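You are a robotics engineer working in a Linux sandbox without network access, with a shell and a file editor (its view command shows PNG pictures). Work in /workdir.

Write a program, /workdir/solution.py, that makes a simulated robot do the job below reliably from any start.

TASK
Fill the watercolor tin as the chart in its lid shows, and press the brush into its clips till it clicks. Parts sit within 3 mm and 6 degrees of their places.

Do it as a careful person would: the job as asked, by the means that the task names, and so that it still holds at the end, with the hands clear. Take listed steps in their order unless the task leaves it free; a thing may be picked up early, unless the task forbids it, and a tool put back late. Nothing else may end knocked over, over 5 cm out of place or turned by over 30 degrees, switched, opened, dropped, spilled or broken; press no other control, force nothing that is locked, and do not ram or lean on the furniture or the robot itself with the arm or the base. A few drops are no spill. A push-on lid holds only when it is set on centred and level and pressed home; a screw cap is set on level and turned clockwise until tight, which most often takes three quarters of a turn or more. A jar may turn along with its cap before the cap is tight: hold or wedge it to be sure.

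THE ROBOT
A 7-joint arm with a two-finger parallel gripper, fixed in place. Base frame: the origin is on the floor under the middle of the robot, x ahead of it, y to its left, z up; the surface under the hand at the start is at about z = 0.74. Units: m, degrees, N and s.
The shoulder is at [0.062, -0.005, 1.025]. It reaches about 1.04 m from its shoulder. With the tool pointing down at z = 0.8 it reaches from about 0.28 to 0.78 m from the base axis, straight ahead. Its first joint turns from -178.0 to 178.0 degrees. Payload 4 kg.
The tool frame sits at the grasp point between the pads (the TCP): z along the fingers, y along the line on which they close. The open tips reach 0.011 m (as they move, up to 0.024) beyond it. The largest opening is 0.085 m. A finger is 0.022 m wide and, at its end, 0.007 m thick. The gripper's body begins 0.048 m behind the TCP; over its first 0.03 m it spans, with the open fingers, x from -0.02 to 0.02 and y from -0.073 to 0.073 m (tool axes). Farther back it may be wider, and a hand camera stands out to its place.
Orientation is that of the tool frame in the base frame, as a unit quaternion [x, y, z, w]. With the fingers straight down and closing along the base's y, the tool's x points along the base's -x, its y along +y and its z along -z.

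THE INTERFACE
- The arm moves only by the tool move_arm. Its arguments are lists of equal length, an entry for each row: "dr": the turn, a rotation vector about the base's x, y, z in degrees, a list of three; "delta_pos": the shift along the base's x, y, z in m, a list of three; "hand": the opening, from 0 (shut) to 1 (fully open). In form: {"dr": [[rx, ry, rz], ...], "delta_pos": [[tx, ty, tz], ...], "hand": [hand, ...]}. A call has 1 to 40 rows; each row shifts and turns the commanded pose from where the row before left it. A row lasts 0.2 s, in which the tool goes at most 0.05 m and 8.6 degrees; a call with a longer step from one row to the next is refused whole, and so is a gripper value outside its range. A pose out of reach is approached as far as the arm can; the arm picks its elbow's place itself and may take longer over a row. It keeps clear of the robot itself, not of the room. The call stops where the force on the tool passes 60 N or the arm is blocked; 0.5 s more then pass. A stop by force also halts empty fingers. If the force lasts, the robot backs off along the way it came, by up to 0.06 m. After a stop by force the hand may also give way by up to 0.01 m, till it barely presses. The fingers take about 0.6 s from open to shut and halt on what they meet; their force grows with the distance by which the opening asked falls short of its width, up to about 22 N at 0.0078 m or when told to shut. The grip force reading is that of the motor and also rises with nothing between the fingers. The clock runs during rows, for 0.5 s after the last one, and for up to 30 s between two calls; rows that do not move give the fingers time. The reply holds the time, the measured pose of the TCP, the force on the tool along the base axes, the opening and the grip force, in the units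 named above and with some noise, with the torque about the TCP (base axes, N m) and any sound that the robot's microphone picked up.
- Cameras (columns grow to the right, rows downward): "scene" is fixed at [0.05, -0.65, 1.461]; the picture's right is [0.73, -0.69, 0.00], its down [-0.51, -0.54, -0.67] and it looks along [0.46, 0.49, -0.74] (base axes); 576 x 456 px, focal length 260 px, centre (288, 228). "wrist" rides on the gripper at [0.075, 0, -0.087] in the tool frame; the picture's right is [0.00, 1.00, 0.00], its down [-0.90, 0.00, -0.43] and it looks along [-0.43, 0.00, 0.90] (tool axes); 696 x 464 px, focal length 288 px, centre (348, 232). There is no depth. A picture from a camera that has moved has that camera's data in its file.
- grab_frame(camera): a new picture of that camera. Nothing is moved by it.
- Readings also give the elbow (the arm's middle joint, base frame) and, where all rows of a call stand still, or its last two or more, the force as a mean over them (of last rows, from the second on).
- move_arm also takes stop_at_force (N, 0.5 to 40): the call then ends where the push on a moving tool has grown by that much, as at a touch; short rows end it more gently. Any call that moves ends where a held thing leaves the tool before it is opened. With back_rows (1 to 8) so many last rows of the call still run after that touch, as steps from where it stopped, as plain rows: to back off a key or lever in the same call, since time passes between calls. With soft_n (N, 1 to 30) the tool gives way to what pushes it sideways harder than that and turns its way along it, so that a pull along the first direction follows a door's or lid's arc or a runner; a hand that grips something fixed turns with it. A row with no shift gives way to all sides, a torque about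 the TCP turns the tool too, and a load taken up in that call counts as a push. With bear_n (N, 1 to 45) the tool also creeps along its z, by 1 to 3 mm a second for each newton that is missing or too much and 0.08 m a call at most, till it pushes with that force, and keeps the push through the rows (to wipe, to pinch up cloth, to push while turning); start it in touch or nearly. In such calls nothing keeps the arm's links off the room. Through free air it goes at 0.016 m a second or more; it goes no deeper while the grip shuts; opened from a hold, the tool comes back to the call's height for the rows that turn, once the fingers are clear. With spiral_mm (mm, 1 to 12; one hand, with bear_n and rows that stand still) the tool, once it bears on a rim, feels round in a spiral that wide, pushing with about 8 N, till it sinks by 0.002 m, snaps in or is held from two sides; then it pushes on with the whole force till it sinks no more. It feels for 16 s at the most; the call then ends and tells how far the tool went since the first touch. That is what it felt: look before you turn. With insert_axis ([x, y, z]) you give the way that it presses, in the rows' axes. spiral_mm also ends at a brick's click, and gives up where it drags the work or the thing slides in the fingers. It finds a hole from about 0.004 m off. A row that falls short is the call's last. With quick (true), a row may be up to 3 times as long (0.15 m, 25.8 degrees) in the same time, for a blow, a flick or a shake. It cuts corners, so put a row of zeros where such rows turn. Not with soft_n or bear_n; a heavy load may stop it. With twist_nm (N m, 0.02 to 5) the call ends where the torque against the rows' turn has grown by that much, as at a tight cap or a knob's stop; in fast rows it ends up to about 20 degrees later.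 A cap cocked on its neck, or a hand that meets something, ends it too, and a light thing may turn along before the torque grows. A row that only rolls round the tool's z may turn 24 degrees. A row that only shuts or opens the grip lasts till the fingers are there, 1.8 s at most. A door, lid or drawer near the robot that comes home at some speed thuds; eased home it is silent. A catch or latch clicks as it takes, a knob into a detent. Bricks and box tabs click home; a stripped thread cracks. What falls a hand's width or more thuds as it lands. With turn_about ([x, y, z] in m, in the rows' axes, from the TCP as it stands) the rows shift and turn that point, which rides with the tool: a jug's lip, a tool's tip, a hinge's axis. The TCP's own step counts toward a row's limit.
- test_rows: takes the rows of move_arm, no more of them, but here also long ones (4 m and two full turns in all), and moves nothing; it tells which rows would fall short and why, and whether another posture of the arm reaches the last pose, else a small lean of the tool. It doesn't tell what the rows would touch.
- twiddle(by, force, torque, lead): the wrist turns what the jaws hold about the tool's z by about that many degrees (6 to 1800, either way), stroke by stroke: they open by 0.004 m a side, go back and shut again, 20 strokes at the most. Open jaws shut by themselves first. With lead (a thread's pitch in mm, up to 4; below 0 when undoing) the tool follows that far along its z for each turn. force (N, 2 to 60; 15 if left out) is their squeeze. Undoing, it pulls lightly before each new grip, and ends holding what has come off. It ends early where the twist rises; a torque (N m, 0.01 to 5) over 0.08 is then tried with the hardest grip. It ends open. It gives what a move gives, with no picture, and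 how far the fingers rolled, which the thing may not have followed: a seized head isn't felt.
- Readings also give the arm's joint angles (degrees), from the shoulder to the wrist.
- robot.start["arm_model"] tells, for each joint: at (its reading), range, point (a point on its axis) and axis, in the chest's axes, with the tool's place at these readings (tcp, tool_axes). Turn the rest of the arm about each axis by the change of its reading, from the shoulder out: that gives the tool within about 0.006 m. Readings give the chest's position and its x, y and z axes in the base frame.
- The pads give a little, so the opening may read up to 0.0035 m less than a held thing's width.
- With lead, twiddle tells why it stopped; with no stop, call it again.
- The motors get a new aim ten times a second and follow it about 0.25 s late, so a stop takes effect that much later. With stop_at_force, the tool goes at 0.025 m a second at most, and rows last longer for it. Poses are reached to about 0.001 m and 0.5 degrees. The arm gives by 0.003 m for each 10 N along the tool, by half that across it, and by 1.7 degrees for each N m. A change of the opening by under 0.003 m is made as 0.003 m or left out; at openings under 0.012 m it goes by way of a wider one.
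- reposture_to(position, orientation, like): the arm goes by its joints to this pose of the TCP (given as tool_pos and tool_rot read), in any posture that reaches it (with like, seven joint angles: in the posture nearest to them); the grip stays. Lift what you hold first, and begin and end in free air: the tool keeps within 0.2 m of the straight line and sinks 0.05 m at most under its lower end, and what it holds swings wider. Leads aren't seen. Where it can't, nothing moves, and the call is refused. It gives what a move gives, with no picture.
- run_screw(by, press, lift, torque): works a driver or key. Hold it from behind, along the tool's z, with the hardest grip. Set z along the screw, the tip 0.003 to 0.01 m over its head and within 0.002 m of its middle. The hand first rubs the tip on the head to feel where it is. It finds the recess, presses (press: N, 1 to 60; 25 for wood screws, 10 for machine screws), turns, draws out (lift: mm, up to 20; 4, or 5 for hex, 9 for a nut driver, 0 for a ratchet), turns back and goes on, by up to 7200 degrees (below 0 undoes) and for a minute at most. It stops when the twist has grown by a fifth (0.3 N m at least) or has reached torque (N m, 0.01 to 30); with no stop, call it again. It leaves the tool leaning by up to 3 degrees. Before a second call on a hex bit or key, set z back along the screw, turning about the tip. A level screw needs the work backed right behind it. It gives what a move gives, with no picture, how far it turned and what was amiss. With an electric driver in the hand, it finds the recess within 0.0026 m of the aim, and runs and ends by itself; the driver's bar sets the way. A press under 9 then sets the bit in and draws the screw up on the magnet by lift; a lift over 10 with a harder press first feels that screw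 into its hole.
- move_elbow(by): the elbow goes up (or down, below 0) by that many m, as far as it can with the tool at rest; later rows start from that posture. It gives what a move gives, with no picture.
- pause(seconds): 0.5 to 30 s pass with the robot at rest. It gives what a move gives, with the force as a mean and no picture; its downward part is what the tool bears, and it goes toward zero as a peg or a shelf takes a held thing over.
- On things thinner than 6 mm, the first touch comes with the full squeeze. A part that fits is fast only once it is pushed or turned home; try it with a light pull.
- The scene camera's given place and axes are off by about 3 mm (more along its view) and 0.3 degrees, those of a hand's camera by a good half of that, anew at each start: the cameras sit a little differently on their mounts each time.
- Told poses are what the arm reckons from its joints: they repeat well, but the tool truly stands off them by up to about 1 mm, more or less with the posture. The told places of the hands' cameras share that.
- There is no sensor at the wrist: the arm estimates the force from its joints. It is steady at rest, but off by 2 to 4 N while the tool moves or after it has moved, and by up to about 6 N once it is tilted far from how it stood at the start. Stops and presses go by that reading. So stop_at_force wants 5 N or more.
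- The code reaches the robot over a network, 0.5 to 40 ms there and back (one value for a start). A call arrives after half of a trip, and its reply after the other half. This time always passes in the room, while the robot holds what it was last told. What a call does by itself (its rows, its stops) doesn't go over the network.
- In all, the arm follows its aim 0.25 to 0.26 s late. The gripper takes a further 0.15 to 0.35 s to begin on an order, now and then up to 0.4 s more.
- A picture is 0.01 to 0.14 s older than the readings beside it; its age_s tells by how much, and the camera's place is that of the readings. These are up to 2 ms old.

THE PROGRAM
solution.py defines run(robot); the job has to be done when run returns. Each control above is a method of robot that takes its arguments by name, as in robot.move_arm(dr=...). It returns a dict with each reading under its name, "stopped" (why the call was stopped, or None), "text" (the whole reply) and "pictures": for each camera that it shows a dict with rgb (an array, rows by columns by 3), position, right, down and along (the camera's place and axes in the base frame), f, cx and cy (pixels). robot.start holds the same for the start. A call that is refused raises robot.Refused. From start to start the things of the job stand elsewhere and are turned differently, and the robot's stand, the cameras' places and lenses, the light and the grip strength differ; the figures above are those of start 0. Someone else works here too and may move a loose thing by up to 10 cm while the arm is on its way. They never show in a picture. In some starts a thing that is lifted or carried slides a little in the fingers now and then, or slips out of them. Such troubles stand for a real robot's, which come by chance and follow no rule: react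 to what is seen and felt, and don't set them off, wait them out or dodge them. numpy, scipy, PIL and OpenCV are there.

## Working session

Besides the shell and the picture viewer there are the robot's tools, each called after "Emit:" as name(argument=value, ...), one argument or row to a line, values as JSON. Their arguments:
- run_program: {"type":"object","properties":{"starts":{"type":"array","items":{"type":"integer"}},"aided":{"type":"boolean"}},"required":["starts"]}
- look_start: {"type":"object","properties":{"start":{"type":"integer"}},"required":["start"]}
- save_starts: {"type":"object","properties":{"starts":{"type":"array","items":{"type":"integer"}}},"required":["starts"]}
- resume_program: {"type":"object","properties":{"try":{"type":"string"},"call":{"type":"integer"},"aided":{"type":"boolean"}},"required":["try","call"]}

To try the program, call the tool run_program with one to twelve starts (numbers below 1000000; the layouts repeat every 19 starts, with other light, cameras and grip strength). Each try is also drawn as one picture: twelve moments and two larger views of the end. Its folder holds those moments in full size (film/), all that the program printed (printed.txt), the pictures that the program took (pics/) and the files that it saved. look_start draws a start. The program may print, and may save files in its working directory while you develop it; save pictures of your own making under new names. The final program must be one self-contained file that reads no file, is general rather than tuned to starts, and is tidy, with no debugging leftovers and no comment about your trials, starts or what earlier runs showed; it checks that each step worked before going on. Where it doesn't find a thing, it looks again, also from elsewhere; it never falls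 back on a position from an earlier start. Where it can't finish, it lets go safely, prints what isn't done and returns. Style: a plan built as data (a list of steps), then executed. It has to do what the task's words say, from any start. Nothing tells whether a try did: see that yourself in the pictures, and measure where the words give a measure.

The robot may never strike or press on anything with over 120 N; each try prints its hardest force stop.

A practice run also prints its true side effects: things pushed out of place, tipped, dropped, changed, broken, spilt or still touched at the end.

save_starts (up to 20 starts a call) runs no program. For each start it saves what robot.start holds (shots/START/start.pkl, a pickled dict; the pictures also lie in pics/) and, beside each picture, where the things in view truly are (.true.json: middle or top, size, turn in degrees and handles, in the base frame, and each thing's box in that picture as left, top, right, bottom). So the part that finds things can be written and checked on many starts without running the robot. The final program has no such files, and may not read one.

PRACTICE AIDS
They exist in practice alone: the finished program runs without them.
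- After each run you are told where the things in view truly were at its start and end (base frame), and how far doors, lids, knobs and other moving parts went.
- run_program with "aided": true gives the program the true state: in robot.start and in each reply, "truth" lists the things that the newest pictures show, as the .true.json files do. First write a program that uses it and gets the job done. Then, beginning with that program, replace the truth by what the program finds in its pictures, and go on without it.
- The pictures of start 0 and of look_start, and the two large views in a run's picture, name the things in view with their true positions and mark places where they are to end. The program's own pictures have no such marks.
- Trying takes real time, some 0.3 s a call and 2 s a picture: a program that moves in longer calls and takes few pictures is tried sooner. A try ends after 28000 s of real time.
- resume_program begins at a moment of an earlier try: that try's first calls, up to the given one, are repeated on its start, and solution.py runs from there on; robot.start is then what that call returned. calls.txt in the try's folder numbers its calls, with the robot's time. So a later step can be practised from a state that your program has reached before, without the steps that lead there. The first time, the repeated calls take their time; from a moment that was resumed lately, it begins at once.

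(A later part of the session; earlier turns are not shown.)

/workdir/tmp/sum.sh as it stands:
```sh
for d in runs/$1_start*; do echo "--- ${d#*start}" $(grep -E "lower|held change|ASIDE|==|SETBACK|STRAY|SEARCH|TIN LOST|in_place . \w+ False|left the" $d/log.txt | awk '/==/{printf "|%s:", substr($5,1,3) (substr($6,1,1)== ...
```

Emit:
run_program(
  starts=[38,39,40,41,43,44,45,46],
  aided=true,
)

```text
start 38: the program ran to its end; ended at 515 s after 408 calls; force stops 0; side effects: none; picture: runs/022_start38/film.png
truly, at the start (base frame, m): watercolor tin middle [0.585, -0.035, 0.75], turned -88.0 degrees; teal watercolor pan middle [0.414, -0.097, 0.747], turned 72.0 degrees; red watercolor pan middle [0.579, 0.171, 0.747], turned 151.0 degrees; black watercolor pan middle [0.638, 0.24, 0.747], turned -134.0 degrees; yellow watercolor pan middle [0.451, 0.11, 0.747], turned -16.0 degrees; pink watercolor pan middle [0.671, 0.422, 0.747], turned -110.0 degrees; brown watercolor pan middle [0.718, 0.172, 0.747], turned -120.0 degrees; green watercolor pan middle [0.556, -0.454, 0.747], turned 20.0 degrees; white watercolor pan middle [0.535, -0.26, 0.747], turned 19.0 degrees; purple watercolor pan middle [0.454, -0.395, 0.747], turned -76.0 degrees; orange watercolor pan middle [0.827, -0.228, 0.747], turned -141.0 degrees; grey watercolor pan middle [0.656, -0.228, 0.747], turned -32.0 degrees; blue watercolor pan middle [0.586, -0.356, 0.747], turned 36.0 degrees; small mixing cup middle [0.388, -0.366, 0.749], turned -96.0 degrees; yellow lifting sponge middle [0.542, 0.238, 0.749], turned 97.0 degrees; watercolor brush middle [0.715, -0.376, 0.754], turned -77.0 degrees
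truly, at the end (base frame, m): watercolor tin middle [0.584, -0.035, 0.75], turned -88.0 degrees; teal watercolor pan middle [0.54, 0.046, 0.753], turned 93.0 degrees; red watercolor pan middle [0.625, -0.02, 0.753], turned 92.0 degrees; black watercolor pan middle [0.546, -0.094, 0.753], turned 92.0 degrees; yellow watercolor pan middle [0.622, 0.05, 0.753], turned 92.0 degrees; pink watercolor pan middle [0.626, -0.055, 0.753], turned 92.0 degrees; brown watercolor pan middle [0.543, -0.024, 0.753], turned -87.0 degrees; green watercolor pan middle [0.541, 0.012, 0.753], turned -87.0 degrees; white watercolor pan middle [0.62, 0.085, 0.753], turned 92.0 degrees; purple watercolor pan middle [0.628, -0.09, 0.753], turned -88.0 degrees; orange watercolor pan middle [0.624, 0.015, 0.753], turned 92.0 degrees; grey watercolor pan middle [0.545, -0.058, 0.753], turned -87.0 degrees; blue watercolor pan middle [0.538, 0.081, 0.753], turned 93.0 degrees; small mixing cup middle [0.63, -0.144, 0.754], turned -138.0 degrees; yellow lifting sponge middle [0.548, -0.147, 0.754], turned -87.0 degrees; watercolor brush middle [0.583, -0.005, 0.757], turned -88.0 degrees

start 39: the program ran to its end; ended at 490 s after 398 calls; force stops 0; side effects: none; picture: runs/022_start39/film.png
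truly, at the start (base frame, m): watercolor tin middle [0.585, -0.05, 0.75], turned -90.0 degrees; teal watercolor pan middle [0.428, 0.098, 0.747], turned -166.0 degrees; red watercolor pan middle [0.726, 0.149, 0.747], turned -120.0 degrees; black watercolor pan middle [0.751, 0.359, 0.747], turned 147.0 degrees; yellow watercolor pan middle [0.592, 0.259, 0.747], turned 65.0 degrees; pink watercolor pan middle [0.543, 0.472, 0.747], turned 168.0 degrees; brown watercolor pan middle [0.397, 0.009, 0.747], turned 35.0 degrees; green watercolor pan middle [0.46, -0.179, 0.747], turned 44.0 degrees; white watercolor pan middle [0.566, -0.446, 0.747], turned 173.0 degrees; purple watercolor pan middle [0.464, -0.256, 0.747], turned -50.0 degrees; orange watercolor pan middle [0.67, -0.252, 0.747], turned -136.0 degrees; grey watercolor pan middle [0.566, -0.24, 0.747], turned -33.0 degrees; blue watercolor pan middle [0.563, -0.386, 0.747], turned 130.0 degrees; small mixing cup middle [0.756, -0.242, 0.749], turned -17.0 degrees; yellow lifting sponge middle [0.739, 0.218, 0.749], turned 115.0 degrees; watercolor brush middle [0.715, -0.379, 0.754], turned -105.0 degrees
truly, at the end (base frame, m): watercolor tin middle [0.585, -0.05, 0.75], turned -90.0 degrees; teal watercolor pan middle [0.544, 0.033, 0.753], turned -90.0 degrees; red watercolor pan middle [0.626, -0.037, 0.753], turned -90.0 degrees; black watercolor pan middle [0.544, -0.107, 0.753], turned 90.0 degrees; yellow watercolor pan middle [0.626, 0.033, 0.753], turned 90.0 degrees; pink watercolor pan middle [0.626, -0.072, 0.753], turned 90.0 degrees; brown watercolor pan middle [0.544, -0.037, 0.753], turned -90.0 degrees; green watercolor pan middle [0.544, -0.002, 0.753], turned 90.0 degrees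; white watercolor pan middle [0.626, 0.068, 0.753], turned -90.0 degrees; purple watercolor pan middle [0.626, -0.107, 0.753], turned -90.0 degrees; orange watercolor pan middle [0.626, -0.002, 0.753], turned -90.0 degrees; grey watercolor pan middle [0.544, -0.072, 0.753], turned -90.0 degrees; blue watercolor pan middle [0.544, 0.068, 0.753], turned -90.0 degrees; small mixing cup middle [0.627, -0.161, 0.754], turned -89.0 degrees; yellow lifting sponge middle [0.544, -0.161, 0.754], turned 90.0 degrees; watercolor brush middle [0.585, -0.02, 0.757], turned -90.0 degrees

start 40: the program ran to its end; ended at 812 s after 634 calls; force stops 0; side effects: none; picture: runs/022_start40/film.png
truly, at the start (base frame, m): watercolor tin middle [0.597, 0.182, 0.75], turned -87.0 degrees; teal watercolor pan middle [0.596, 0.63, 0.747], turned -89.0 degrees; black watercolor pan middle [0.462, 0.571, 0.747], turned -133.0 degrees; yellow watercolor pan middle [0.49, 0.374, 0.747], turned 49.0 degrees; pink watercolor pan middle [0.519, 0.445, 0.747], turned -134.0 degrees; brown watercolor pan middle [0.652, 0.372, 0.747], turned 165.0 degrees; green watercolor pan middle [0.37, 0.083, 0.747], turned 59.0 degrees; white watercolor pan middle [0.792, -0.197, 0.747], turned 61.0 degrees; purple watercolor pan middle [0.571, -0.146, 0.747], turned -65.0 degrees; orange watercolor pan middle [0.468, 0.102, 0.747], turned 95.0 degrees; grey watercolor pan middle [0.381, -0.074, 0.747], turned -137.0 degrees; blue watercolor pan middle [0.556, -0.056, 0.747], turned -160.0 degrees; small mixing cup middle [0.774, -0.017, 0.749], turned -145.0 degrees; yellow lifting sponge middle [0.68, 0.499, 0.749], turned -105.0 degrees; watercolor brush middle [0.723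, -0.125, 0.754], turned -89.0 degrees
truly, at the end (base frame, m): watercolor tin middle [0.597, 0.182, 0.75], turned -87.0 degrees; red watercolor pan middle [0.637, 0.197, 0.753], turned 93.0 degrees; black watercolor pan middle [0.559, 0.123, 0.753], turned -87.0 degrees; yellow watercolor pan middle [0.633, 0.267, 0.753], turned 93.0 degrees; pink watercolor pan middle [0.639, 0.162, 0.753], turned -87.0 degrees; brown watercolor pan middle [0.555, 0.193, 0.753], turned -87.0 degrees; green watercolor pan middle [0.553, 0.228, 0.753], turned 93.0 degrees; white watercolor pan middle [0.631, 0.302, 0.753], turned 93.0 degrees; purple watercolor pan middle [0.641, 0.128, 0.753], turned 93.0 degrees; orange watercolor pan middle [0.635, 0.232, 0.753], turned 93.0 degrees; grey watercolor pan middle [0.557, 0.157, 0.753], turned -87.0 degrees; blue watercolor pan middle [0.549, 0.297, 0.753], turned -86.0 degrees; small mixing cup middle [0.644, 0.074, 0.754], turned -52.0 degrees; yellow lifting sponge middle [0.562, 0.069, 0.754], turned -87.0 degrees; watercolor brush middle [0.595, 0.212, 0.757], turned -87.0 degrees; brush rest middle [0.724, -0.125, 0.747], turned -89.0 degrees
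truly, parts that move: watercolor tin lid turns from 0 (shut) to 180 (open) degrees: 180 at the start, 180 to 180 on the way, 180 at the end

start 41: the program ran to its end; ended at 499 s after 394 calls; force stops 0; side effects: none; picture: runs/022_start41/film.png
truly, at the start (base frame, m): watercolor tin middle [0.598, 0.038, 0.75], turned -82.0 degrees; teal watercolor pan middle [0.617, 0.526, 0.747], turned -139.0 degrees; red watercolor pan middle [0.63, 0.276, 0.747], turned 145.0 degrees; black watercolor pan middle [0.588, 0.335, 0.747], turned 88.0 degrees; yellow watercolor pan middle [0.423, 0.215, 0.747], turned -84.0 degrees; pink watercolor pan middle [0.623, 0.465, 0.747], turned -39.0 degrees; brown watercolor pan middle [0.545, 0.281, 0.747], turned -44.0 degrees; green watercolor pan middle [0.438, 0.026, 0.747], turned -29.0 degrees; white watercolor pan middle [0.647, -0.177, 0.747], turned 101.0 degrees; purple watercolor pan middle [0.893, -0.059, 0.747], turned -38.0 degrees; orange watercolor pan middle [0.636, -0.295, 0.747], turned 120.0 degrees; grey watercolor pan middle [0.457, -0.06, 0.747], turned -81.0 degrees; blue watercolor pan middle [0.554, -0.386, 0.747], turned 49.0 degrees; small mixing cup middle [0.517, -0.285, 0.749], turned -81.0 degrees; yellow lifting sponge middle [0.484, 0.4, 0.749], turned 36.0 degrees; watercolor brush middle [0.729, -0.297, 0.754], turned -78.0 degrees
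truly, at the end (base frame, m): watercolor tin middle [0.597, 0.038, 0.75], turned -81.0 degrees; teal watercolor pan middle [0.544, 0.114, 0.753], turned -81.0 degrees; red watercolor pan middle [0.635, 0.057, 0.753], turned 98.0 degrees; black watercolor pan middle [0.565, -0.025, 0.753], turned -82.0 degrees; yellow watercolor pan middle [0.625, 0.126, 0.753], turned -81.0 degrees; pink watercolor pan middle [0.641, 0.022, 0.753], turned -82.0 degrees; brown watercolor pan middle [0.554, 0.045, 0.753], turned -82.0 degrees; green watercolor pan middle [0.55, 0.079, 0.753], turned 98.0 degrees; white watercolor pan middle [0.62, 0.161, 0.753], turned -81.0 degrees; purple watercolor pan middle [0.646, -0.013, 0.753], turned -82.0 degrees; orange watercolor pan middle [0.63, 0.092, 0.753], turned -81.0 degrees; grey watercolor pan middle [0.56, 0.01, 0.753], turned -82.0 degrees; blue watercolor pan middle [0.539, 0.148, 0.753], turned 99.0 degrees; small mixing cup middle [0.655, -0.066, 0.754], turned -134.0 degrees; yellow lifting sponge middle [0.573, -0.077, 0.754], turned -82.0 degrees; watercolor brush middle [0.593, 0.068, 0.758], turned -81.0 degrees

start 43: the program ran to its end; ended at 494 s after 394 calls; force stops 0; side effects: none; picture: runs/022_start43/film.png
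truly, at the start (base frame, m): watercolor tin middle [0.498, 0.068, 0.75], turned 93.0 degrees; teal watercolor pan middle [0.729, 0.143, 0.747], turned 161.0 degrees; red watercolor pan middle [0.691, 0.322, 0.747], turned 121.0 degrees; black watercolor pan middle [0.635, 0.439, 0.747], turned 61.0 degrees; yellow watercolor pan middle [0.577, 0.287, 0.747], turned -91.0 degrees; pink watercolor pan middle [0.425, 0.35, 0.747], turned -114.0 degrees; brown watercolor pan middle [0.529, 0.551, 0.747], turned 80.0 degrees; green watercolor pan middle [0.774, -0.013, 0.747], turned 97.0 degrees; white watercolor pan middle [0.611, -0.294, 0.747], turned -120.0 degrees; purple watercolor pan middle [0.548, -0.118, 0.747], turned 67.0 degrees; orange watercolor pan middle [0.584, -0.354, 0.747], turned 112.0 degrees; grey watercolor pan middle [0.847, -0.152, 0.747], turned 130.0 degrees; blue watercolor pan middle [0.621, -0.096, 0.747], turned 69.0 degrees; small mixing cup middle [0.492, -0.22, 0.749], turned -67.0 degrees; yellow lifting sponge middle [0.484, 0.329, 0.749], turned -97.0 degrees; watercolor brush middle [0.71, -0.265, 0.754], turned -81.0 degrees
truly, at the end (base frame, m): watercolor tin middle [0.498, 0.068, 0.75], turned 93.0 degrees; teal watercolor pan middle [0.543, -0.013, 0.753], turned 93.0 degrees; red watercolor pan middle [0.457, 0.053, 0.753], turned -87.0 degrees; black watercolor pan middle [0.535, 0.128, 0.753], turned 93.0 degrees; yellow watercolor pan middle [0.461, -0.017, 0.753], turned 93.0 degrees; pink watercolor pan middle [0.455, 0.088, 0.753], turned -87.0 degrees; brown watercolor pan middle [0.539, 0.058, 0.753], turned 93.0 degrees; green watercolor pan middle [0.542, 0.023, 0.753], turned -87.0 degrees; white watercolor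 pan middle [0.463, -0.052, 0.753], turned 93.0 degrees; purple watercolor pan middle [0.454, 0.123, 0.753], turned 93.0 degrees; orange watercolor pan middle [0.459, 0.018, 0.753], turned -87.0 degrees; grey watercolor pan middle [0.538, 0.092, 0.753], turned -87.0 degrees; blue watercolor pan middle [0.545, -0.047, 0.753], turned -87.0 degrees; small mixing cup middle [0.451, 0.177, 0.754], turned 55.0 degrees; yellow lifting sponge middle [0.532, 0.182, 0.754], turned -87.0 degrees; watercolor brush middle [0.499, 0.038, 0.757], turned 93.0 degrees

start 44: the program ran to its end; ended at 528 s after 411 calls; force stops 0; side effects: none; picture: runs/022_start44/film.png
truly, at the start (base frame, m): watercolor tin middle [0.6, 0.067, 0.75], turned -81.0 degrees; teal watercolor pan middle [0.668, 0.365, 0.747], turned 37.0 degrees; red watercolor pan middle [0.73, 0.455, 0.747], turned 52.0 degrees; black watercolor pan middle [0.561, 0.281, 0.747], turned 67.0 degrees; yellow watercolor pan middle [0.608, 0.603, 0.747], turned -51.0 degrees; pink watercolor pan middle [0.666, 0.452, 0.747], turned -25.0 degrees; brown watercolor pan middle [0.719, 0.3, 0.747], turned 160.0 degrees; green watercolor pan middle [0.46, 0.074, 0.747], turned -56.0 degrees; white watercolor pan middle [0.417, -0.06, 0.747], turned -164.0 degrees; purple watercolor pan middle [0.611, -0.396, 0.747], turned 52.0 degrees; orange watercolor pan middle [0.675, -0.317, 0.747], turned 41.0 degrees; grey watercolor pan middle [0.466, -0.153, 0.747], turned -176.0 degrees; blue watercolor pan middle [0.544, -0.206, 0.747], turned 87.0 degrees; small mixing cup middle [0.53, -0.286, 0.749], turned -59.0 degrees; yellow lifting sponge middle [0.509, 0.508, 0.749], turned 33.0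 degrees; watercolor brush middle [0.754, -0.194, 0.754], turned -106.0 degrees
truly, at the end (base frame, m): watercolor tin middle [0.6, 0.066, 0.75], turned -80.0 degrees; teal watercolor pan middle [0.545, 0.142, 0.753], turned 100.0 degrees; red watercolor pan middle [0.638, 0.086, 0.753], turned -80.0 degrees; black watercolor pan middle [0.569, 0.004, 0.753], turned -80.0 degrees; yellow watercolor pan middle [0.626, 0.155, 0.753], turned -81.0 degrees; pink watercolor pan middle [0.644, 0.052, 0.753], turned -81.0 degrees; brown watercolor pan middle [0.557, 0.072, 0.753], turned -80.0 degrees; green watercolor pan middle [0.551, 0.107, 0.753], turned 100.0 degrees; white watercolor pan middle [0.621, 0.189, 0.753], turned -81.0 degrees; purple watercolor pan middle [0.65, 0.017, 0.753], turned -80.0 degrees; orange watercolor pan middle [0.633, 0.121, 0.753], turned 99.0 degrees; grey watercolor pan middle [0.563, 0.038, 0.753], turned 99.0 degrees; blue watercolor pan middle [0.54, 0.176, 0.753], turned -80.0 degrees; small mixing cup middle [0.659, -0.036, 0.754], turned -110.0 degrees; yellow lifting sponge middle [0.578, -0.049, 0.754], turned -80.0 degrees; watercolor brush middle [0.595, 0.096, 0.757], turned -81.0 degrees

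start 45: the program ran to its end; ended at 506 s after 411 calls; force stops 0; side effects: none; picture: runs/022_start45/film.png
truly, at the start (base frame, m): watercolor tin middle [0.587, 0.114, 0.75], turned -172.0 degrees; teal watercolor pan middle [0.596, 0.255, 0.747], turned 106.0 degrees; red watercolor pan middle [0.428, 0.262, 0.747], turned -36.0 degrees; black watercolor pan middle [0.64, 0.411, 0.747], turned 148.0 degrees; yellow watercolor pan middle [0.817, 0.174, 0.747], turned 106.0 degrees; pink watercolor pan middle [0.689, 0.264, 0.747], turned -38.0 degrees; brown watercolor pan middle [0.558, 0.354, 0.747], turned -30.0 degrees; green watercolor pan middle [0.528, -0.243, 0.747], turned 13.0 degrees; white watercolor pan middle [0.91, -0.207, 0.747], turned 4.0 degrees; purple watercolor pan middle [0.61, -0.278, 0.747], turned 88.0 degrees; orange watercolor pan middle [0.625, -0.167, 0.747], turned 85.0 degrees; grey watercolor pan middle [0.78, -0.355, 0.747], turned -137.0 degrees; blue watercolor pan middle [0.612, -0.229, 0.747], turned -84.0 degrees; small mixing cup middle [0.818, -0.027, 0.749], turned -60.0 degrees; yellow lifting sponge middle [0.641, 0.329, 0.749], turned 130.0 degrees; watercolor brush middle [0.755, -0.2, 0.754], turned -76.0 degrees
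truly, at the end (base frame, m): watercolor tin middle [0.587, 0.114, 0.75], turned -172.0 degrees; teal watercolor pan middle [0.663, 0.166, 0.753], turned 8.0 degrees; red watercolor pan middle [0.606, 0.075, 0.753], turned 8.0 degrees; black watercolor pan middle [0.525, 0.146, 0.753], turned -172.0 degrees; yellow watercolor pan middle [0.675, 0.085, 0.753], turned -171.0 degrees; pink watercolor pan middle [0.571, 0.07, 0.753], turned 8.0 degrees; brown watercolor pan middle [0.594, 0.156, 0.753], turned 8.0 degrees; green watercolor pan middle [0.629, 0.161, 0.753], turned 8.0 degrees; white watercolor pan middle [0.71, 0.09, 0.753], turned 8.0 degrees; purple watercolor pan middle [0.536, 0.065, 0.753], turned -172.0 degrees; orange watercolor pan middle [0.64, 0.08, 0.753], turned -172.0 degrees; grey watercolor pan middle [0.559, 0.151, 0.753], turned -172.0 degrees; blue watercolor pan middle [0.698, 0.171, 0.753], turned 8.0 degrees; small mixing cup middle [0.483, 0.058, 0.754], turned -56.0 degrees; yellow lifting sponge middle [0.471, 0.139, 0.754], turned -172.0 degrees; watercolor brush middle [0.616, 0.118, 0.757], turned -172.0 degrees

start 46: the program ran to its end; ended at 463 s after 368 calls; force stops 0; side effects: none; picture: runs/022_start46/film.png
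truly, at the start (base frame, m): watercolor tin middle [0.631, 0.09, 0.75], turned -101.0 degrees; teal watercolor pan middle [0.566, 0.335, 0.747], turned -88.0 degrees; red watercolor pan middle [0.488, 0.184, 0.747], turned -33.0 degrees; black watercolor pan middle [0.682, 0.301, 0.747], turned -46.0 degrees; yellow watercolor pan middle [0.352, 0.367, 0.747], turned -145.0 degrees; pink watercolor pan middle [0.626, 0.426, 0.747], turned 143.0 degrees; brown watercolor pan middle [0.49, 0.252, 0.747], turned -162.0 degrees; green watercolor pan middle [0.656, -0.102, 0.747], turned 80.0 degrees; white watercolor pan middle [0.464, -0.332, 0.747], turned -119.0 degrees; purple watercolor pan middle [0.45, -0.125, 0.747], turned 139.0 degrees; orange watercolor pan middle [0.605, -0.32, 0.747], turned -139.0 degrees; grey watercolor pan middle [0.518, -0.433, 0.747], turned -22.0 degrees; blue watercolor pan middle [0.578, -0.235, 0.747], turned 47.0 degrees; small mixing cup middle [0.529, -0.137, 0.749], turned 113.0 degrees; yellow lifting sponge middle [0.556, 0.532, 0.749], turned 147.0 degrees; watercolor brush middle [0.704, -0.245, 0.754], turned -75.0 degrees
truly, at the end (base frame, m): watercolor tin middle [0.631, 0.09, 0.75], turned -101.0 degrees; teal watercolor pan middle [0.606, 0.18, 0.753], turned -101.0 degrees; red watercolor pan middle [0.673, 0.095, 0.753], turned 79.0 degrees; black watercolor pan middle [0.58, 0.042, 0.753], turned 79.0 degrees; yellow watercolor pan middle [0.686, 0.165, 0.753], turned -101.0 degrees; pink watercolor pan middle [0.667, 0.061, 0.753], turned -101.0 degrees; brown watercolor pan middle [0.593, 0.11, 0.753], turned -101.0 degrees; green watercolor pan middle [0.599, 0.145, 0.753], turned 80.0 degrees;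 white watercolor pan middle [0.693, 0.199, 0.753], turned 79.0 degrees; purple watercolor pan middle [0.661, 0.027, 0.753], turned -101.0 degrees; orange watercolor pan middle [0.68, 0.13, 0.753], turned -101.0 degrees; grey watercolor pan middle [0.586, 0.077, 0.753], turned 80.0 degrees; blue watercolor pan middle [0.613, 0.214, 0.753], turned 79.0 degrees; small mixing cup middle [0.65, -0.026, 0.754], turned -153.0 degrees; yellow lifting sponge middle [0.569, -0.011, 0.754], turned -101.0 degrees; watercolor brush middle [0.636, 0.119, 0.758], turned -101.0 degrees
```

```bash
cd /workdir && bash tmp/sum.sh 022; cat runs/022_start40/printed.txt; grep -n -A40 "== teal" runs/022_start40/log.txt | cut -c1-220 | head -120
```

```text
--- 38 |whi: 0.4|yel: 0.7|ora: A 1.7 1.2|red: 1.0|pin: SLIP SLIP [arm was stopped: stopped]|pin: ? 1.1|pur: 1.0|blu: 1.4|tea: 1.2|gre: 0.7|bro: 0.7|gre: 1.4|bla: 0.9|yelS: -0.1|sma: 0.2|wat: -0.1
--- 39 |whi: 0.7|yel: 1.2|ora: 1.0|red: 1.0|pin: 1.0|pur: 1.1|blu: 1.5|tea: 1.2|gre: 1.0|bro: 1.2|gre: 0.8|bla: A 2.2 1.2|yelS: A 0.1 -0.5|sma: 0.1|wat: -0.0
--- 40 |whi: A 3.1 2.6|yel: 1.2|ora: 0.9|red: ? STRAY-BAD [is not to be]|red: ? STRAY-BAD [is not to be]|red: ? STRAY-BAD [is not to be]|red: ? STRAY-BAD [is not to be]|red: ? STRAY-BAD [is not to be]|pin: 1.6|pur: 1.0|blu: 1.2|tea: A 0.4 1.2|gre: 1.7|bro: 1.3|gre: 1.3|bla: 0.6|yelS: A 0.7 -1.0|sma: 0.1 NOTIN|red: A 0.7 1.0|wat: 0.6
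--- 41 |whi: 0.7|yel: 0.8|ora: 0.6|red: 1.0|pin: A 1.5 1.1|pur: A 2.3 0.8|blu: 1.6|tea: 0.8|gre: 1.2|bro: 0.6|gre: 1.1|bla: 0.7|yelS: 1.3|sma: 1.0|wat: 0.5
--- 43 |whi: 1.5|yel: 1.3|ora: 0.4|red: A 2.3 1.4|pin: 1.1|pur: 1.0|blu: 1.6|tea: 1.0|gre: 0.6|bro: 1.0|gre: A 1.6 1.2|bla: 0.5|yelS: -0.6|sma: 0.3|wat: 0.9
--- 44 |whi: 0.7|yel: A 2.6 0.9|ora: 0.6|red: A 1.4 1.0|pin: A 1.5 1.6|pur: 0.8|blu: 1.3|tea: 1.2|gre: 1.2|bro: 0.8|gre: 1.2|bla: 1.2|yelS: 1.0|sma: 0.8|wat: 0.5
--- 45 |whi: A 3.6 -0.8|yel: A 2.1 -0.3|ora: 0.3|red: -0.3|pin: 4.2 -0.1|pur: 0.2|blu: 0.0|tea: 0.1|gre: -0.1|bro: -0.4|gre: A 1.6 0.3|bla: -0.1|yelS: -0.1|sma: 0.1|wat: 1.2
--- 46 |whi: 0.7|yel: 0.8|ora: 1.2|red: 0.8|pin: 1.3|pur: 0.7|blu: 1.3|tea: 1.2|gre: 0.8|bro: 0.8|gre: 1.1|bla: 0.8|yelS: A 1.1 -0.1|sma: -0.1|wat: 0.5
86:[366 t488 p134] == teal watercolor pan
87-[366 t488 p134]   grasp [0, 31, 0, 0, 0, 0.006] r 0.83 room 65.6 cpu 0.0
88-[368 t491 p135]   seen [596.2 629.3 748.1] 91.1 q 1.0 truth ([0.596, 0.63, 0.747], -89.0, 0) mis 0.05
89-[368 t491 p135]   grasp [0, 31, 0, 0, 0, 0.006] r 0.829 room 63.0 cpu 0.1
90-[371 t496 p135]   lower -0.6 drift [0.3 0.1] F -0.3
91-[374 t499 p135]   ASIDE
92-[376 t503 p136]   held change [ 0.2 -0.  -0.1] [ 0.  -0.1 -0. ] gap 0.0379 mid [530.1 381.2 779.7] truth ([0.53, 0.382, 0.78], -99.0, 0)
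93-[378 t506 p136]     STOP row 6: F None [0.3, 0.0, 1.5] [0.5289, 0.372, 0.7677]
94-[378 t506 p136]   lower 0.4 drift [ 0.4 -0. ] F 1.5
95-[380 t508 p136]   grasp [0, 0, 0, 0, 0, 0.006] r 0.607 room 42.4 cpu 0.0
96-[382 t510 p137]   seen [530.7 381.3 748.4] 80.7 q 1.0 truth ([0.53, 0.381, 0.747], -99.0, 0) mis 0.02
97-[382 t510 p137]   grasp [0, 0, 0, 0, 0, 0.006] r 0.607 room 42.5 cpu 0.0
98-[386 t516 p137]   lower -0.3 drift [0.2 0.3] F -0.7
99-[391 t522 p138]   held change [-0.3  0.  -0.4] [-0.1 -0.3 -0. ] gap 0.0379 mid [551.3 262.7 780.1] truth ([0.551, 0.263, 0.779], -87.0, 0)
100-[398 t529 p138]   lower 1.2 drift [-0.1  0.1] F 4.2
101-[403 t533 p140]   in_place 2 pan True [ 0.8 -0.4  1.1] [-0.3 -1.5 -1.7] q 0.99 mis 0.06 truth ([0.551, 0.262, 0.753], -87.0, 0) teal w
102-[403 t533 p140] == green watercolor pan
103-[403 t533 p140]   grasp [0, 0, 0, 0, 0, 0.006] r 0.321 room 107.8 cpu 0.0
104-[405 t535 p141]   seen [370.6  82.7 748. ] 58.6 q 1.0 truth ([0.37, 0.083, 0.747], 59.0, 0) mis 0.06
105-[405 t535 p141]   grasp [0, 0, 0, 0, 0, 0.006] r 0.321 room 107.6 cpu 0.0
106-[409 t540 p141]   lower -0.2 drift [-0.4 -0.2] F 0.0
107-[414 t547 p142]   held change [-0.2  0.   0.5] [-0.  0. -0.] gap 0.0379 mid [553.6 226.9 780.4] truth ([0.553, 0.227, 0.78], 93.0, 0)
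108-[419 t553 p142]   lower 1.7 drift [0.  0.3] F 4.0
109-[424 t556 p144]   in_place 2 pan True [0.2 0.  1.1] [-0.1 -1.3 -1.3] q 1.0 mis 0.04 truth ([0.553, 0.228, 0.753], 93.0, 0) green 
110-[424 t556 p144] == brown watercolor pan
111-[424 t556 p144]   grasp [180, 0, 0, 0, 0, 0.006] r 0.701 room 7.6 cpu 0.0
112-[426 t560 p145]   seen [652.6 371.9 748. ] 165.2 q 1.0 truth ([0.652, 0.372, 0.747], 165.0, 0) mis 0.07
113-[426 t560 p145]   grasp [180, 0, 0, 0, 0, 0.006] r 0.701 room 7.7 cpu 0.0
114-[429 t565 p145]   lower -1.0 drift [ 0.2 -0.1] F 1.8
115-[434 t572 p146]   held change [ 0.6 -0.   0.1] [ 0.1  0.1 -0. ] gap 0.0379 mid [555.7 191.7 779.8] truth ([0.556, 0.192, 0.779], -87.0, 0)
116-[438 t577 p146]   lower 1.3 drift [ 0.3 -0.2] F 4.1
117-[443 t581 p148]   in_place 2 pan True [-0.  -0.1  0.9] [-0.6 -0.2 -1.3] q 1.0 mis 0.03 truth ([0.555, 0.193, 0.753], -87.0, 0) brown 
118-[443 t581 p148] == grey watercolor pan
119-[443 t581 p148]   grasp [0, 0, 0, 0, 0, 0.006] r 0.327 room 171.5 cpu 0.0
120-[445 t584 p149]   seen [381.5 -73.5 748.2] 43.4 q 1.0 truth ([0.381, -0.074, 0.747], -137.0, 0) mis 0.07
121-[445 t584 p149]   grasp [0, 0, 0, 0, 0, 0.006] r 0.327 room 171.9 cpu 0.0
122-[449 t590 p149]   lower -0.8 drift [ 0.2 -0.3] F 1.5
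123-[454 t597 p150]   held change [-0.3  0.   0.2] [-0.1  0.3 -0. ] gap 0.0379 mid [557.2 157.  779.3] truth ([0.557, 0.157, 0.778], -87.0, 0)
124-[460 t604 p150]   lower 1.3 drift [-0.3  0.2] F 4.0
125-[465 t608 p152]   in_place 2 pan True [ 1.  -0.9  1.1] [-0.4 -2.  -2.2] q 1.0 mis 0.03 truth ([0.557, 0.157, 0.753], -87.0, 0) grey w
126-[465 t608 p152] == black watercolor pan
```

View /workdir/runs/022_start40/film.png

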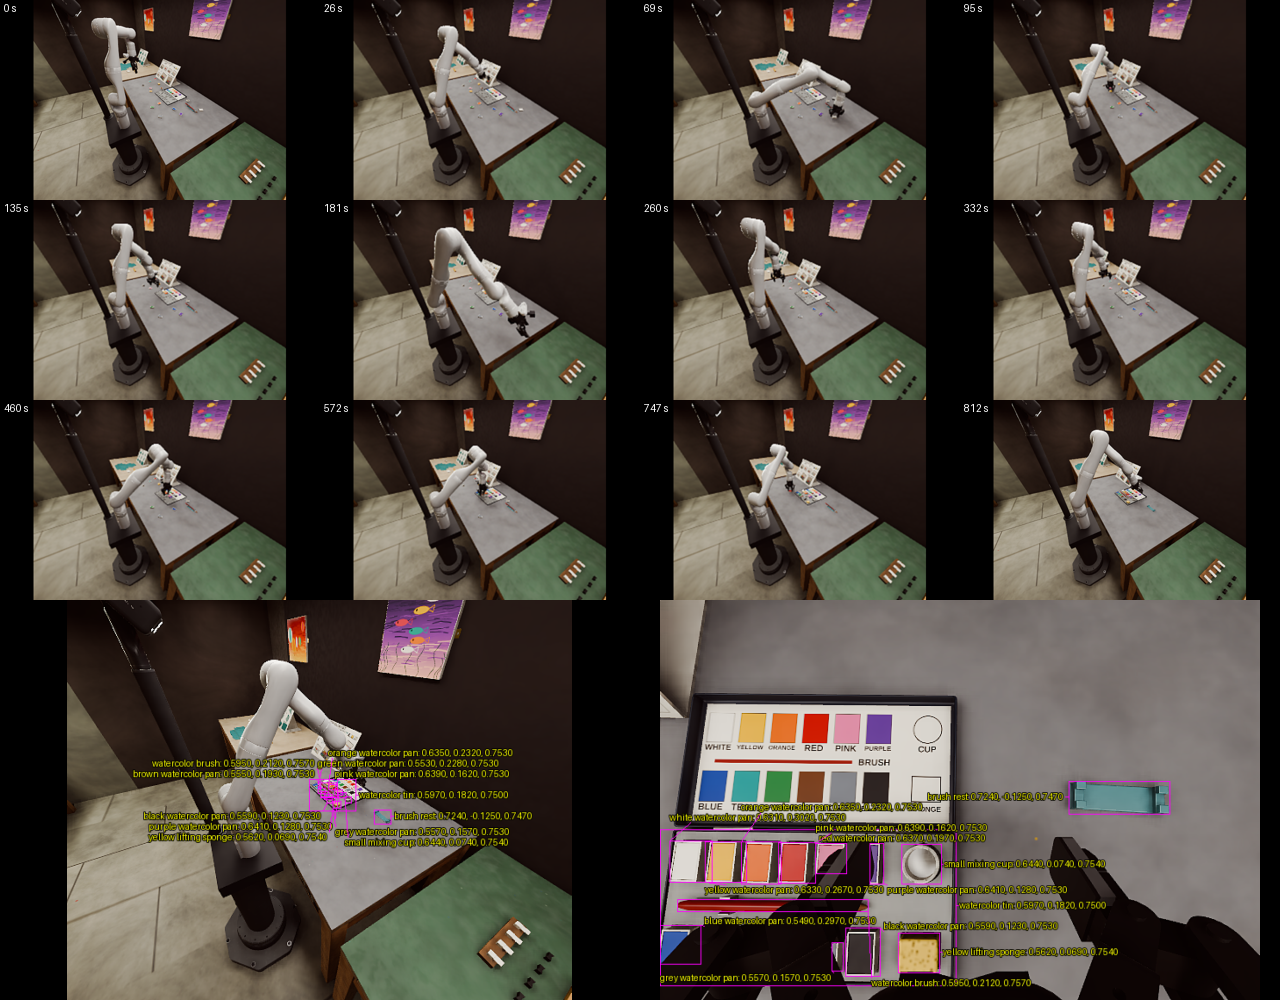

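```bash
cd /workdir && head -3 runs/022_start40/log.txt | cut -c1-250; grep -n -A9 "== red" runs/022_start40/log.txt | cut -c1-220 | sed -n '1,12p;30,70p'; python3 - <<'E'
import pickle,cv2,numpy as np
d=pickle.load(open('/workdir/runs/022_start40/rec.pkl','rb'))
for r in d['rec']:
    t=(r['truth'] or {}).get('red watercolor pan')
    if t and r['n']<175 and t['centre'][2]<0.75: print(r['n'],r['tag'],t['centre'],t['yaw'],end=' | ')
E
```

```text
[28 t32 p13] survey tin [597.7 182.2 740. ] [-86.8   0.    0. ] cal [-0.9  0.4  3.3] [ 0.1  0.1 -0. ] [128. 122. 119.] loose 13 missing ['red watercolor pan', 'teal watercolor pan']
[28 t32 p13] == white watercolor pan
[28 t32 p13]   grasp [270, 10, 0, 0, 0, 0.006] r 0.755 room 29.0 cpu 0.0
36:[101 t131 p27] == red watercolor pan
37-[101 t131 p27]   SEARCH None
38-[113 t142 p33]   survey_tin [597.  181.8 740. ] [-86.7   0.    0. ] 6
39-[113 t142 p33]   STRAY BAD None truth ([0.707, 0.675, 0.747], 58.0, 0) cpu 7
40-[139 t181 p46]   SETBACK it is not to be found
41:[141 t183 p46] == red watercolor pan
42-[141 t183 p46]   SEARCH None
43-[153 t195 p52]   survey_tin [597.2 181.8 740. ] [-86.7   0.    0. ] 6
44-[153 t195 p52]   STRAY BAD None truth ([0.707, 0.675, 0.747], 58.0, 0) cpu 7
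45-[179 t236 p65]   SETBACK it is not to be found
46:[181 t238 p65] == red watercolor pan
47-[181 t238 p65]   SEARCH None
65-[307 t415 p123]   lower -1.0 drift [ 0.8 -0.7] F -0.2
--
172:[549 t709 p172] == red watercolor pan
173-[549 t709 p172]   grasp [0, 46, 0, 0, 0, 0.006] r 0.937 room 9.2 cpu 0.1
174-[551 t717 p173]   seen [706.7 674.5 747.6] 58.0 q 1.0 truth ([0.707, 0.675, 0.747], 58.0, 0) mis 0.07
175-[551 t717 p173]   grasp [0, 46, 0, 0, 0, 0.006] r 0.937 room 10.2 cpu 0.1
176-[557 t724 p173]   lower -0.5 drift [-0.1  0.2] F -0.8
177-[560 t728 p173]   ASIDE
178-[561 t732 p173]     joints [24.6, 45.5, -12.1, 126.2, 14.7, -35.0, 8.4] [0.3341, 0.1191, 1.3209]
179-[562 t732 p174]   held change [ 0.  -0.   0.4] [ 0.2 -0.2 -0. ] gap 0.0379 mid [485.9 380.3 781.7] truth ([0.486, 0.381, 0.781], 54.0, 0)
180-[563 t733 p174]     joints [25.0, 47.8, -11.5, 126.1, 14.4, -37.1, 9.1] [0.3439, 0.127, 1.308]
181-[564 t735 p174]     joints [25.5, 51.1, -10.8, 125.7, 14.2, -40.1, 10.0] [0.3571, 0.1358, 1.2901]
32 tin27 [0.707, 0.675, 0.747] 58.0 | 42 look_from [0.707, 0.675, 0.747] 58.0 | 43 look_from [0.707, 0.675, 0.747] 58.0 | 51 tin46 [0.707, 0.675, 0.747] 58.0 | 61 look_from [0.707, 0.675, 0.747] 58.0 | 62 look_from [0.707, 0.675, 0.747] 58.0 | 70 tin65 [0.707, 0.675, 0.747] 58.0 | 80 look_from [0.707, 0.675, 0.747] 58.0 | 81 look_from [0.707, 0.675, 0.747] 58.0 | 89 tin84 [0.707, 0.675, 0.747] 58.0 | 99 look_from [0.707, 0.675, 0.747] 58.0 | 100 look_from [0.707, 0.675, 0.747] 58.0 | 108 tin103 [0.707, 0.675, 0.747] 58.0 | 118 look_from [0.707, 0.675, 0.747] 58.0 | 119 look_from [0.707, 0.675, 0.747] 58.0 | 135 approach [0.707, 0.675, 0.747] 58.0 | 157 approach [0.707, 0.675, 0.747] 58.0 | 171 tin166 [0.707, 0.675, 0.747] 58.0 | 173 approach [0.707, 0.675, 0.747] 58.0 | 
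```

```bash
cd /workdir/tmp && cat load.py && cat t25.py && python3 - <<'E'
import pickle,cv2,numpy as np
d=pickle.load(open('/workdir/runs/022_start40/rec.pkl','rb'))
ims=[]
for r in d['rec']:
    if r['n'] in (42,43,32,171):
        ims.append(cv2.imdecode(r['pic']['rgb'],1)[...,::-1])
cv2.imwrite('o.png',np.vstack([np.hstack(ims[:2]),np.hstack(ims[2:])]))
E
```

```text
import glob,pickle,json,numpy as np,cv2
def source(): return ''.join(open(f).read() for f in sorted(glob.glob('/workdir/src/[0-9]*.py')))
import sys,types
S=types.ModuleType('S'); sys.modules['S']=S; open('/workdir/tmp/S.py','w').write(source()); exec(compile(source(),'/workdir/tmp/S.py','exec'),S.__dict__)
def pic(f):
    o=pickle.load(open(f,'rb')); return o['pictures']['wrist'],o.get('gap',o.get('finger_gap',0.0852))
def truth(st):
    d={}
    for cam in ['scene','wrist']:
        for x in json.load(open(f'/workdir/shots/{st}/pics/000_{cam}.true.json'))['things']: d[x['name']]=x
    return d
def canvas(v,k=2,mask=True):
    im=np.clip(v.rgb*150,0,255).astype(np.uint8)
    if mask:
        e=cv2.morphologyEx(v.hidden,cv2.MORPH_GRADIENT,np.ones((2,2)))>0; im[e]=(255,0,255)
    return cv2.resize(im,None,fx=k,fy=k,interpolation=cv2.INTER_CUBIC)
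def draw(im,v,outline,pose,k=2,col=(0,255,0),ticks=True):
    P=pose.carry(outline[:,0]); px=v.project(P); al=v.project(P+1e-4*outline[:,1]@pose.R.T)-px; al/=np.linalg.norm(al,axis=1,keepdims=True)+1e-12
    ac=np.c_[al[:,1],-al[:,0]]
    for p,a in zip(px,ac):
        q=(p+.5)*k-.5
        if not np.all(np.abs(q)<5000): continue
        cv2.circle(im,tuple(np.round(q*16).astype(int)),12,col,-1,cv2.LINE_AA,4)
        if ticks: cv2.line(im,tuple(np.round(q*16).astype(int)),tuple(np.round((q+a*5)*16).astype(int)),col,1,cv2.LINE_AA,4)
def save(f,im):
    from PIL import Image; Image.fromarray(im).save(f)
def tpose(t,h):
    return None
SETS={int(r.split('start')[1]):r for r in sorted(glob.glob('/workdir/runs/00[46]_start*'))}
def told(p): 
    R=S.Rotation.from_matrix(np.c_[p['right'],p['down'],p['along']]).as_matrix(); return S.Pose(p['position'],R)@S.CAMERA_MOUNT.inverse()
def survey(st):
    shots=[(p,told(p),0.0851) for p in [pic(f)[0] for f in sorted(glob.glob(SETS[st]+'/sv*.pkl'))]]
    c=S.calibrate(shots); return [S.View(p,t,g,c).without_hand() for p,t,g in shots],c
def struth(st):
    d=truth(st)
    for f in sorted(glob.glob(SETS[st]+'/sv*.pkl')):
        for x in pickle.load(open(f,'rb')).get('truth',[]): d[x['name']]=x
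    return d
np.set_printoptions(suppress=True,linewidth=200)

def kind_of(n): return S.PAN if n.endswith('pan') else S.SPONGE if 'sponge' in n else S.CUP if 'cup' in n else S.BRUSH if 'brush' in n and 'rest' not in n else None
def recs(run):
    d=pickle.load(open(f'/workdir/runs/{run}/rec.pkl','rb')); cal=S.Calibration(S.Pose(*d['cal'][:2]),d['cal'][2])
    for r in d['rec']: r['cal']=cal; r['chart']=d['chart']; r['run']=run
    return d['rec']
def rview(r):
    p=dict(r['pic']); p['rgb']=cv2.imdecode(p['rgb'],1); return S.View(p,S.Pose(*r['tool']),r['gap'],r['cal'])
def tpose(t):
    return S.flat(t['centre'][0],t['centre'][1],t['centre'][2]-t['size'][2]/2,t.get('yaw',0))
NAMES=[n + ' watercolor pan' for n in 'white yellow orange red pink purple blue teal green brown grey black'.split()] + ['yellow lifting sponge', 'small mixing cup', 'watercolor brush']
from load import *
import sys,os
from multiprocessing import Pool
def work(run):
    out=[]; R=recs(run); done={}
    for r in R:
        if r['tag'] not in('approach','search_from','search') or not r['truth'] or 'watercolor tin' not in r['truth'] and 0: continue
        key=(r['name'],r['tag'],tuple(np.round(r['tool'][0],2)))
        if key in done: continue
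        done[key]=1
        v=rview(r).without_hand(); tin=S.tin_box(S.Pose(*r['tin']))
        F=S.find_parts(v,lambda p: tin.distance(p)>0 and S.to_polar(S.Pose(p))[0]<1.0)
        used=set()
        for n,t in r['truth'].items():
            k=kind_of(n)
            if not k or t['tilt']>15 or t['centre'][2]>0.756 or tin.distance(np.array(t['centre']))<0: continue
            P=tpose(t) if k is not S.BRUSH else S.flat(*t['centre'][:2],t['centre'][2]-.005,t['yaw'])
            m=[s for s in F if s.kind is k and np.linalg.norm(s.middle-t['centre'])<0.006]
            used|={id(s) for s in m}
            vis=v.sees(S.Box(P,k.size).corners(0.003)).all()
            if not vis: continue
            tg=n==r['name']; F0=S.turn(v.tool.yaw)
            if m: out.append((run,r['n'],n,k.name,tg,1,m[0].quality,m[0].mottle,*((m[0].middle-t['centre'])@F0*1000),S.wrap(m[0].pose.yaw-t['yaw'],180)))
            else:
                s=S.examine([v],k,P,(3,3,.7,.5,.5,8)); g=[x for x in S.GUESSERS[k](v) if S.apart(x,P)<0.01]
                out.append((run,r['n'],n,k.name,tg,0,s.quality,s.mottle,len(g),np.linalg.norm(v.camera.p-P.p),0,0))
        for s in F:
            if id(s) not in used: out.append((run,r['n'],'FALSE',s.kind.name,False,-1,s.quality,s.mottle,*s.middle,min([np.linalg.norm(s.middle-t['centre']) for t in r['truth'].values()])))
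    return out
runs=[os.path.basename(r) for a in sys.argv[1:] for r in sorted(glob.glob('/workdir/runs/'+a)) if os.path.exists(r+'/rec.pkl')]
O=sum(Pool(2).map(work,runs),[])
for k in ('pan','sponge','cup','brush'):
    for tg in (True,False):
        for white in ((0,1) if k=='pan' else (0,)):
            A=[o for o in O if o[3]==k and o[4]==tg and o[5]>=0 and o[2].startswith('white')==white]; G=np.array([o[6:] for o in A if o[5]==1])
            if len(G): print(k,'white'*white,'target'*tg,len(G),'/',len(A),'q pct',np.percentile(G[:,0],[0,10,50]).round(2),'mottle',np.percentile(G[:,1],[90,100]).round(2),'err',G[:,2:].mean(0).round(1),G[:,2:].std(0).round(1))
for o in O:
    if o[5]==0 and o[4] or o[5]<0: print(o[0],o[1],o[2][:12],o[3],np.round(o[6:],3))
```

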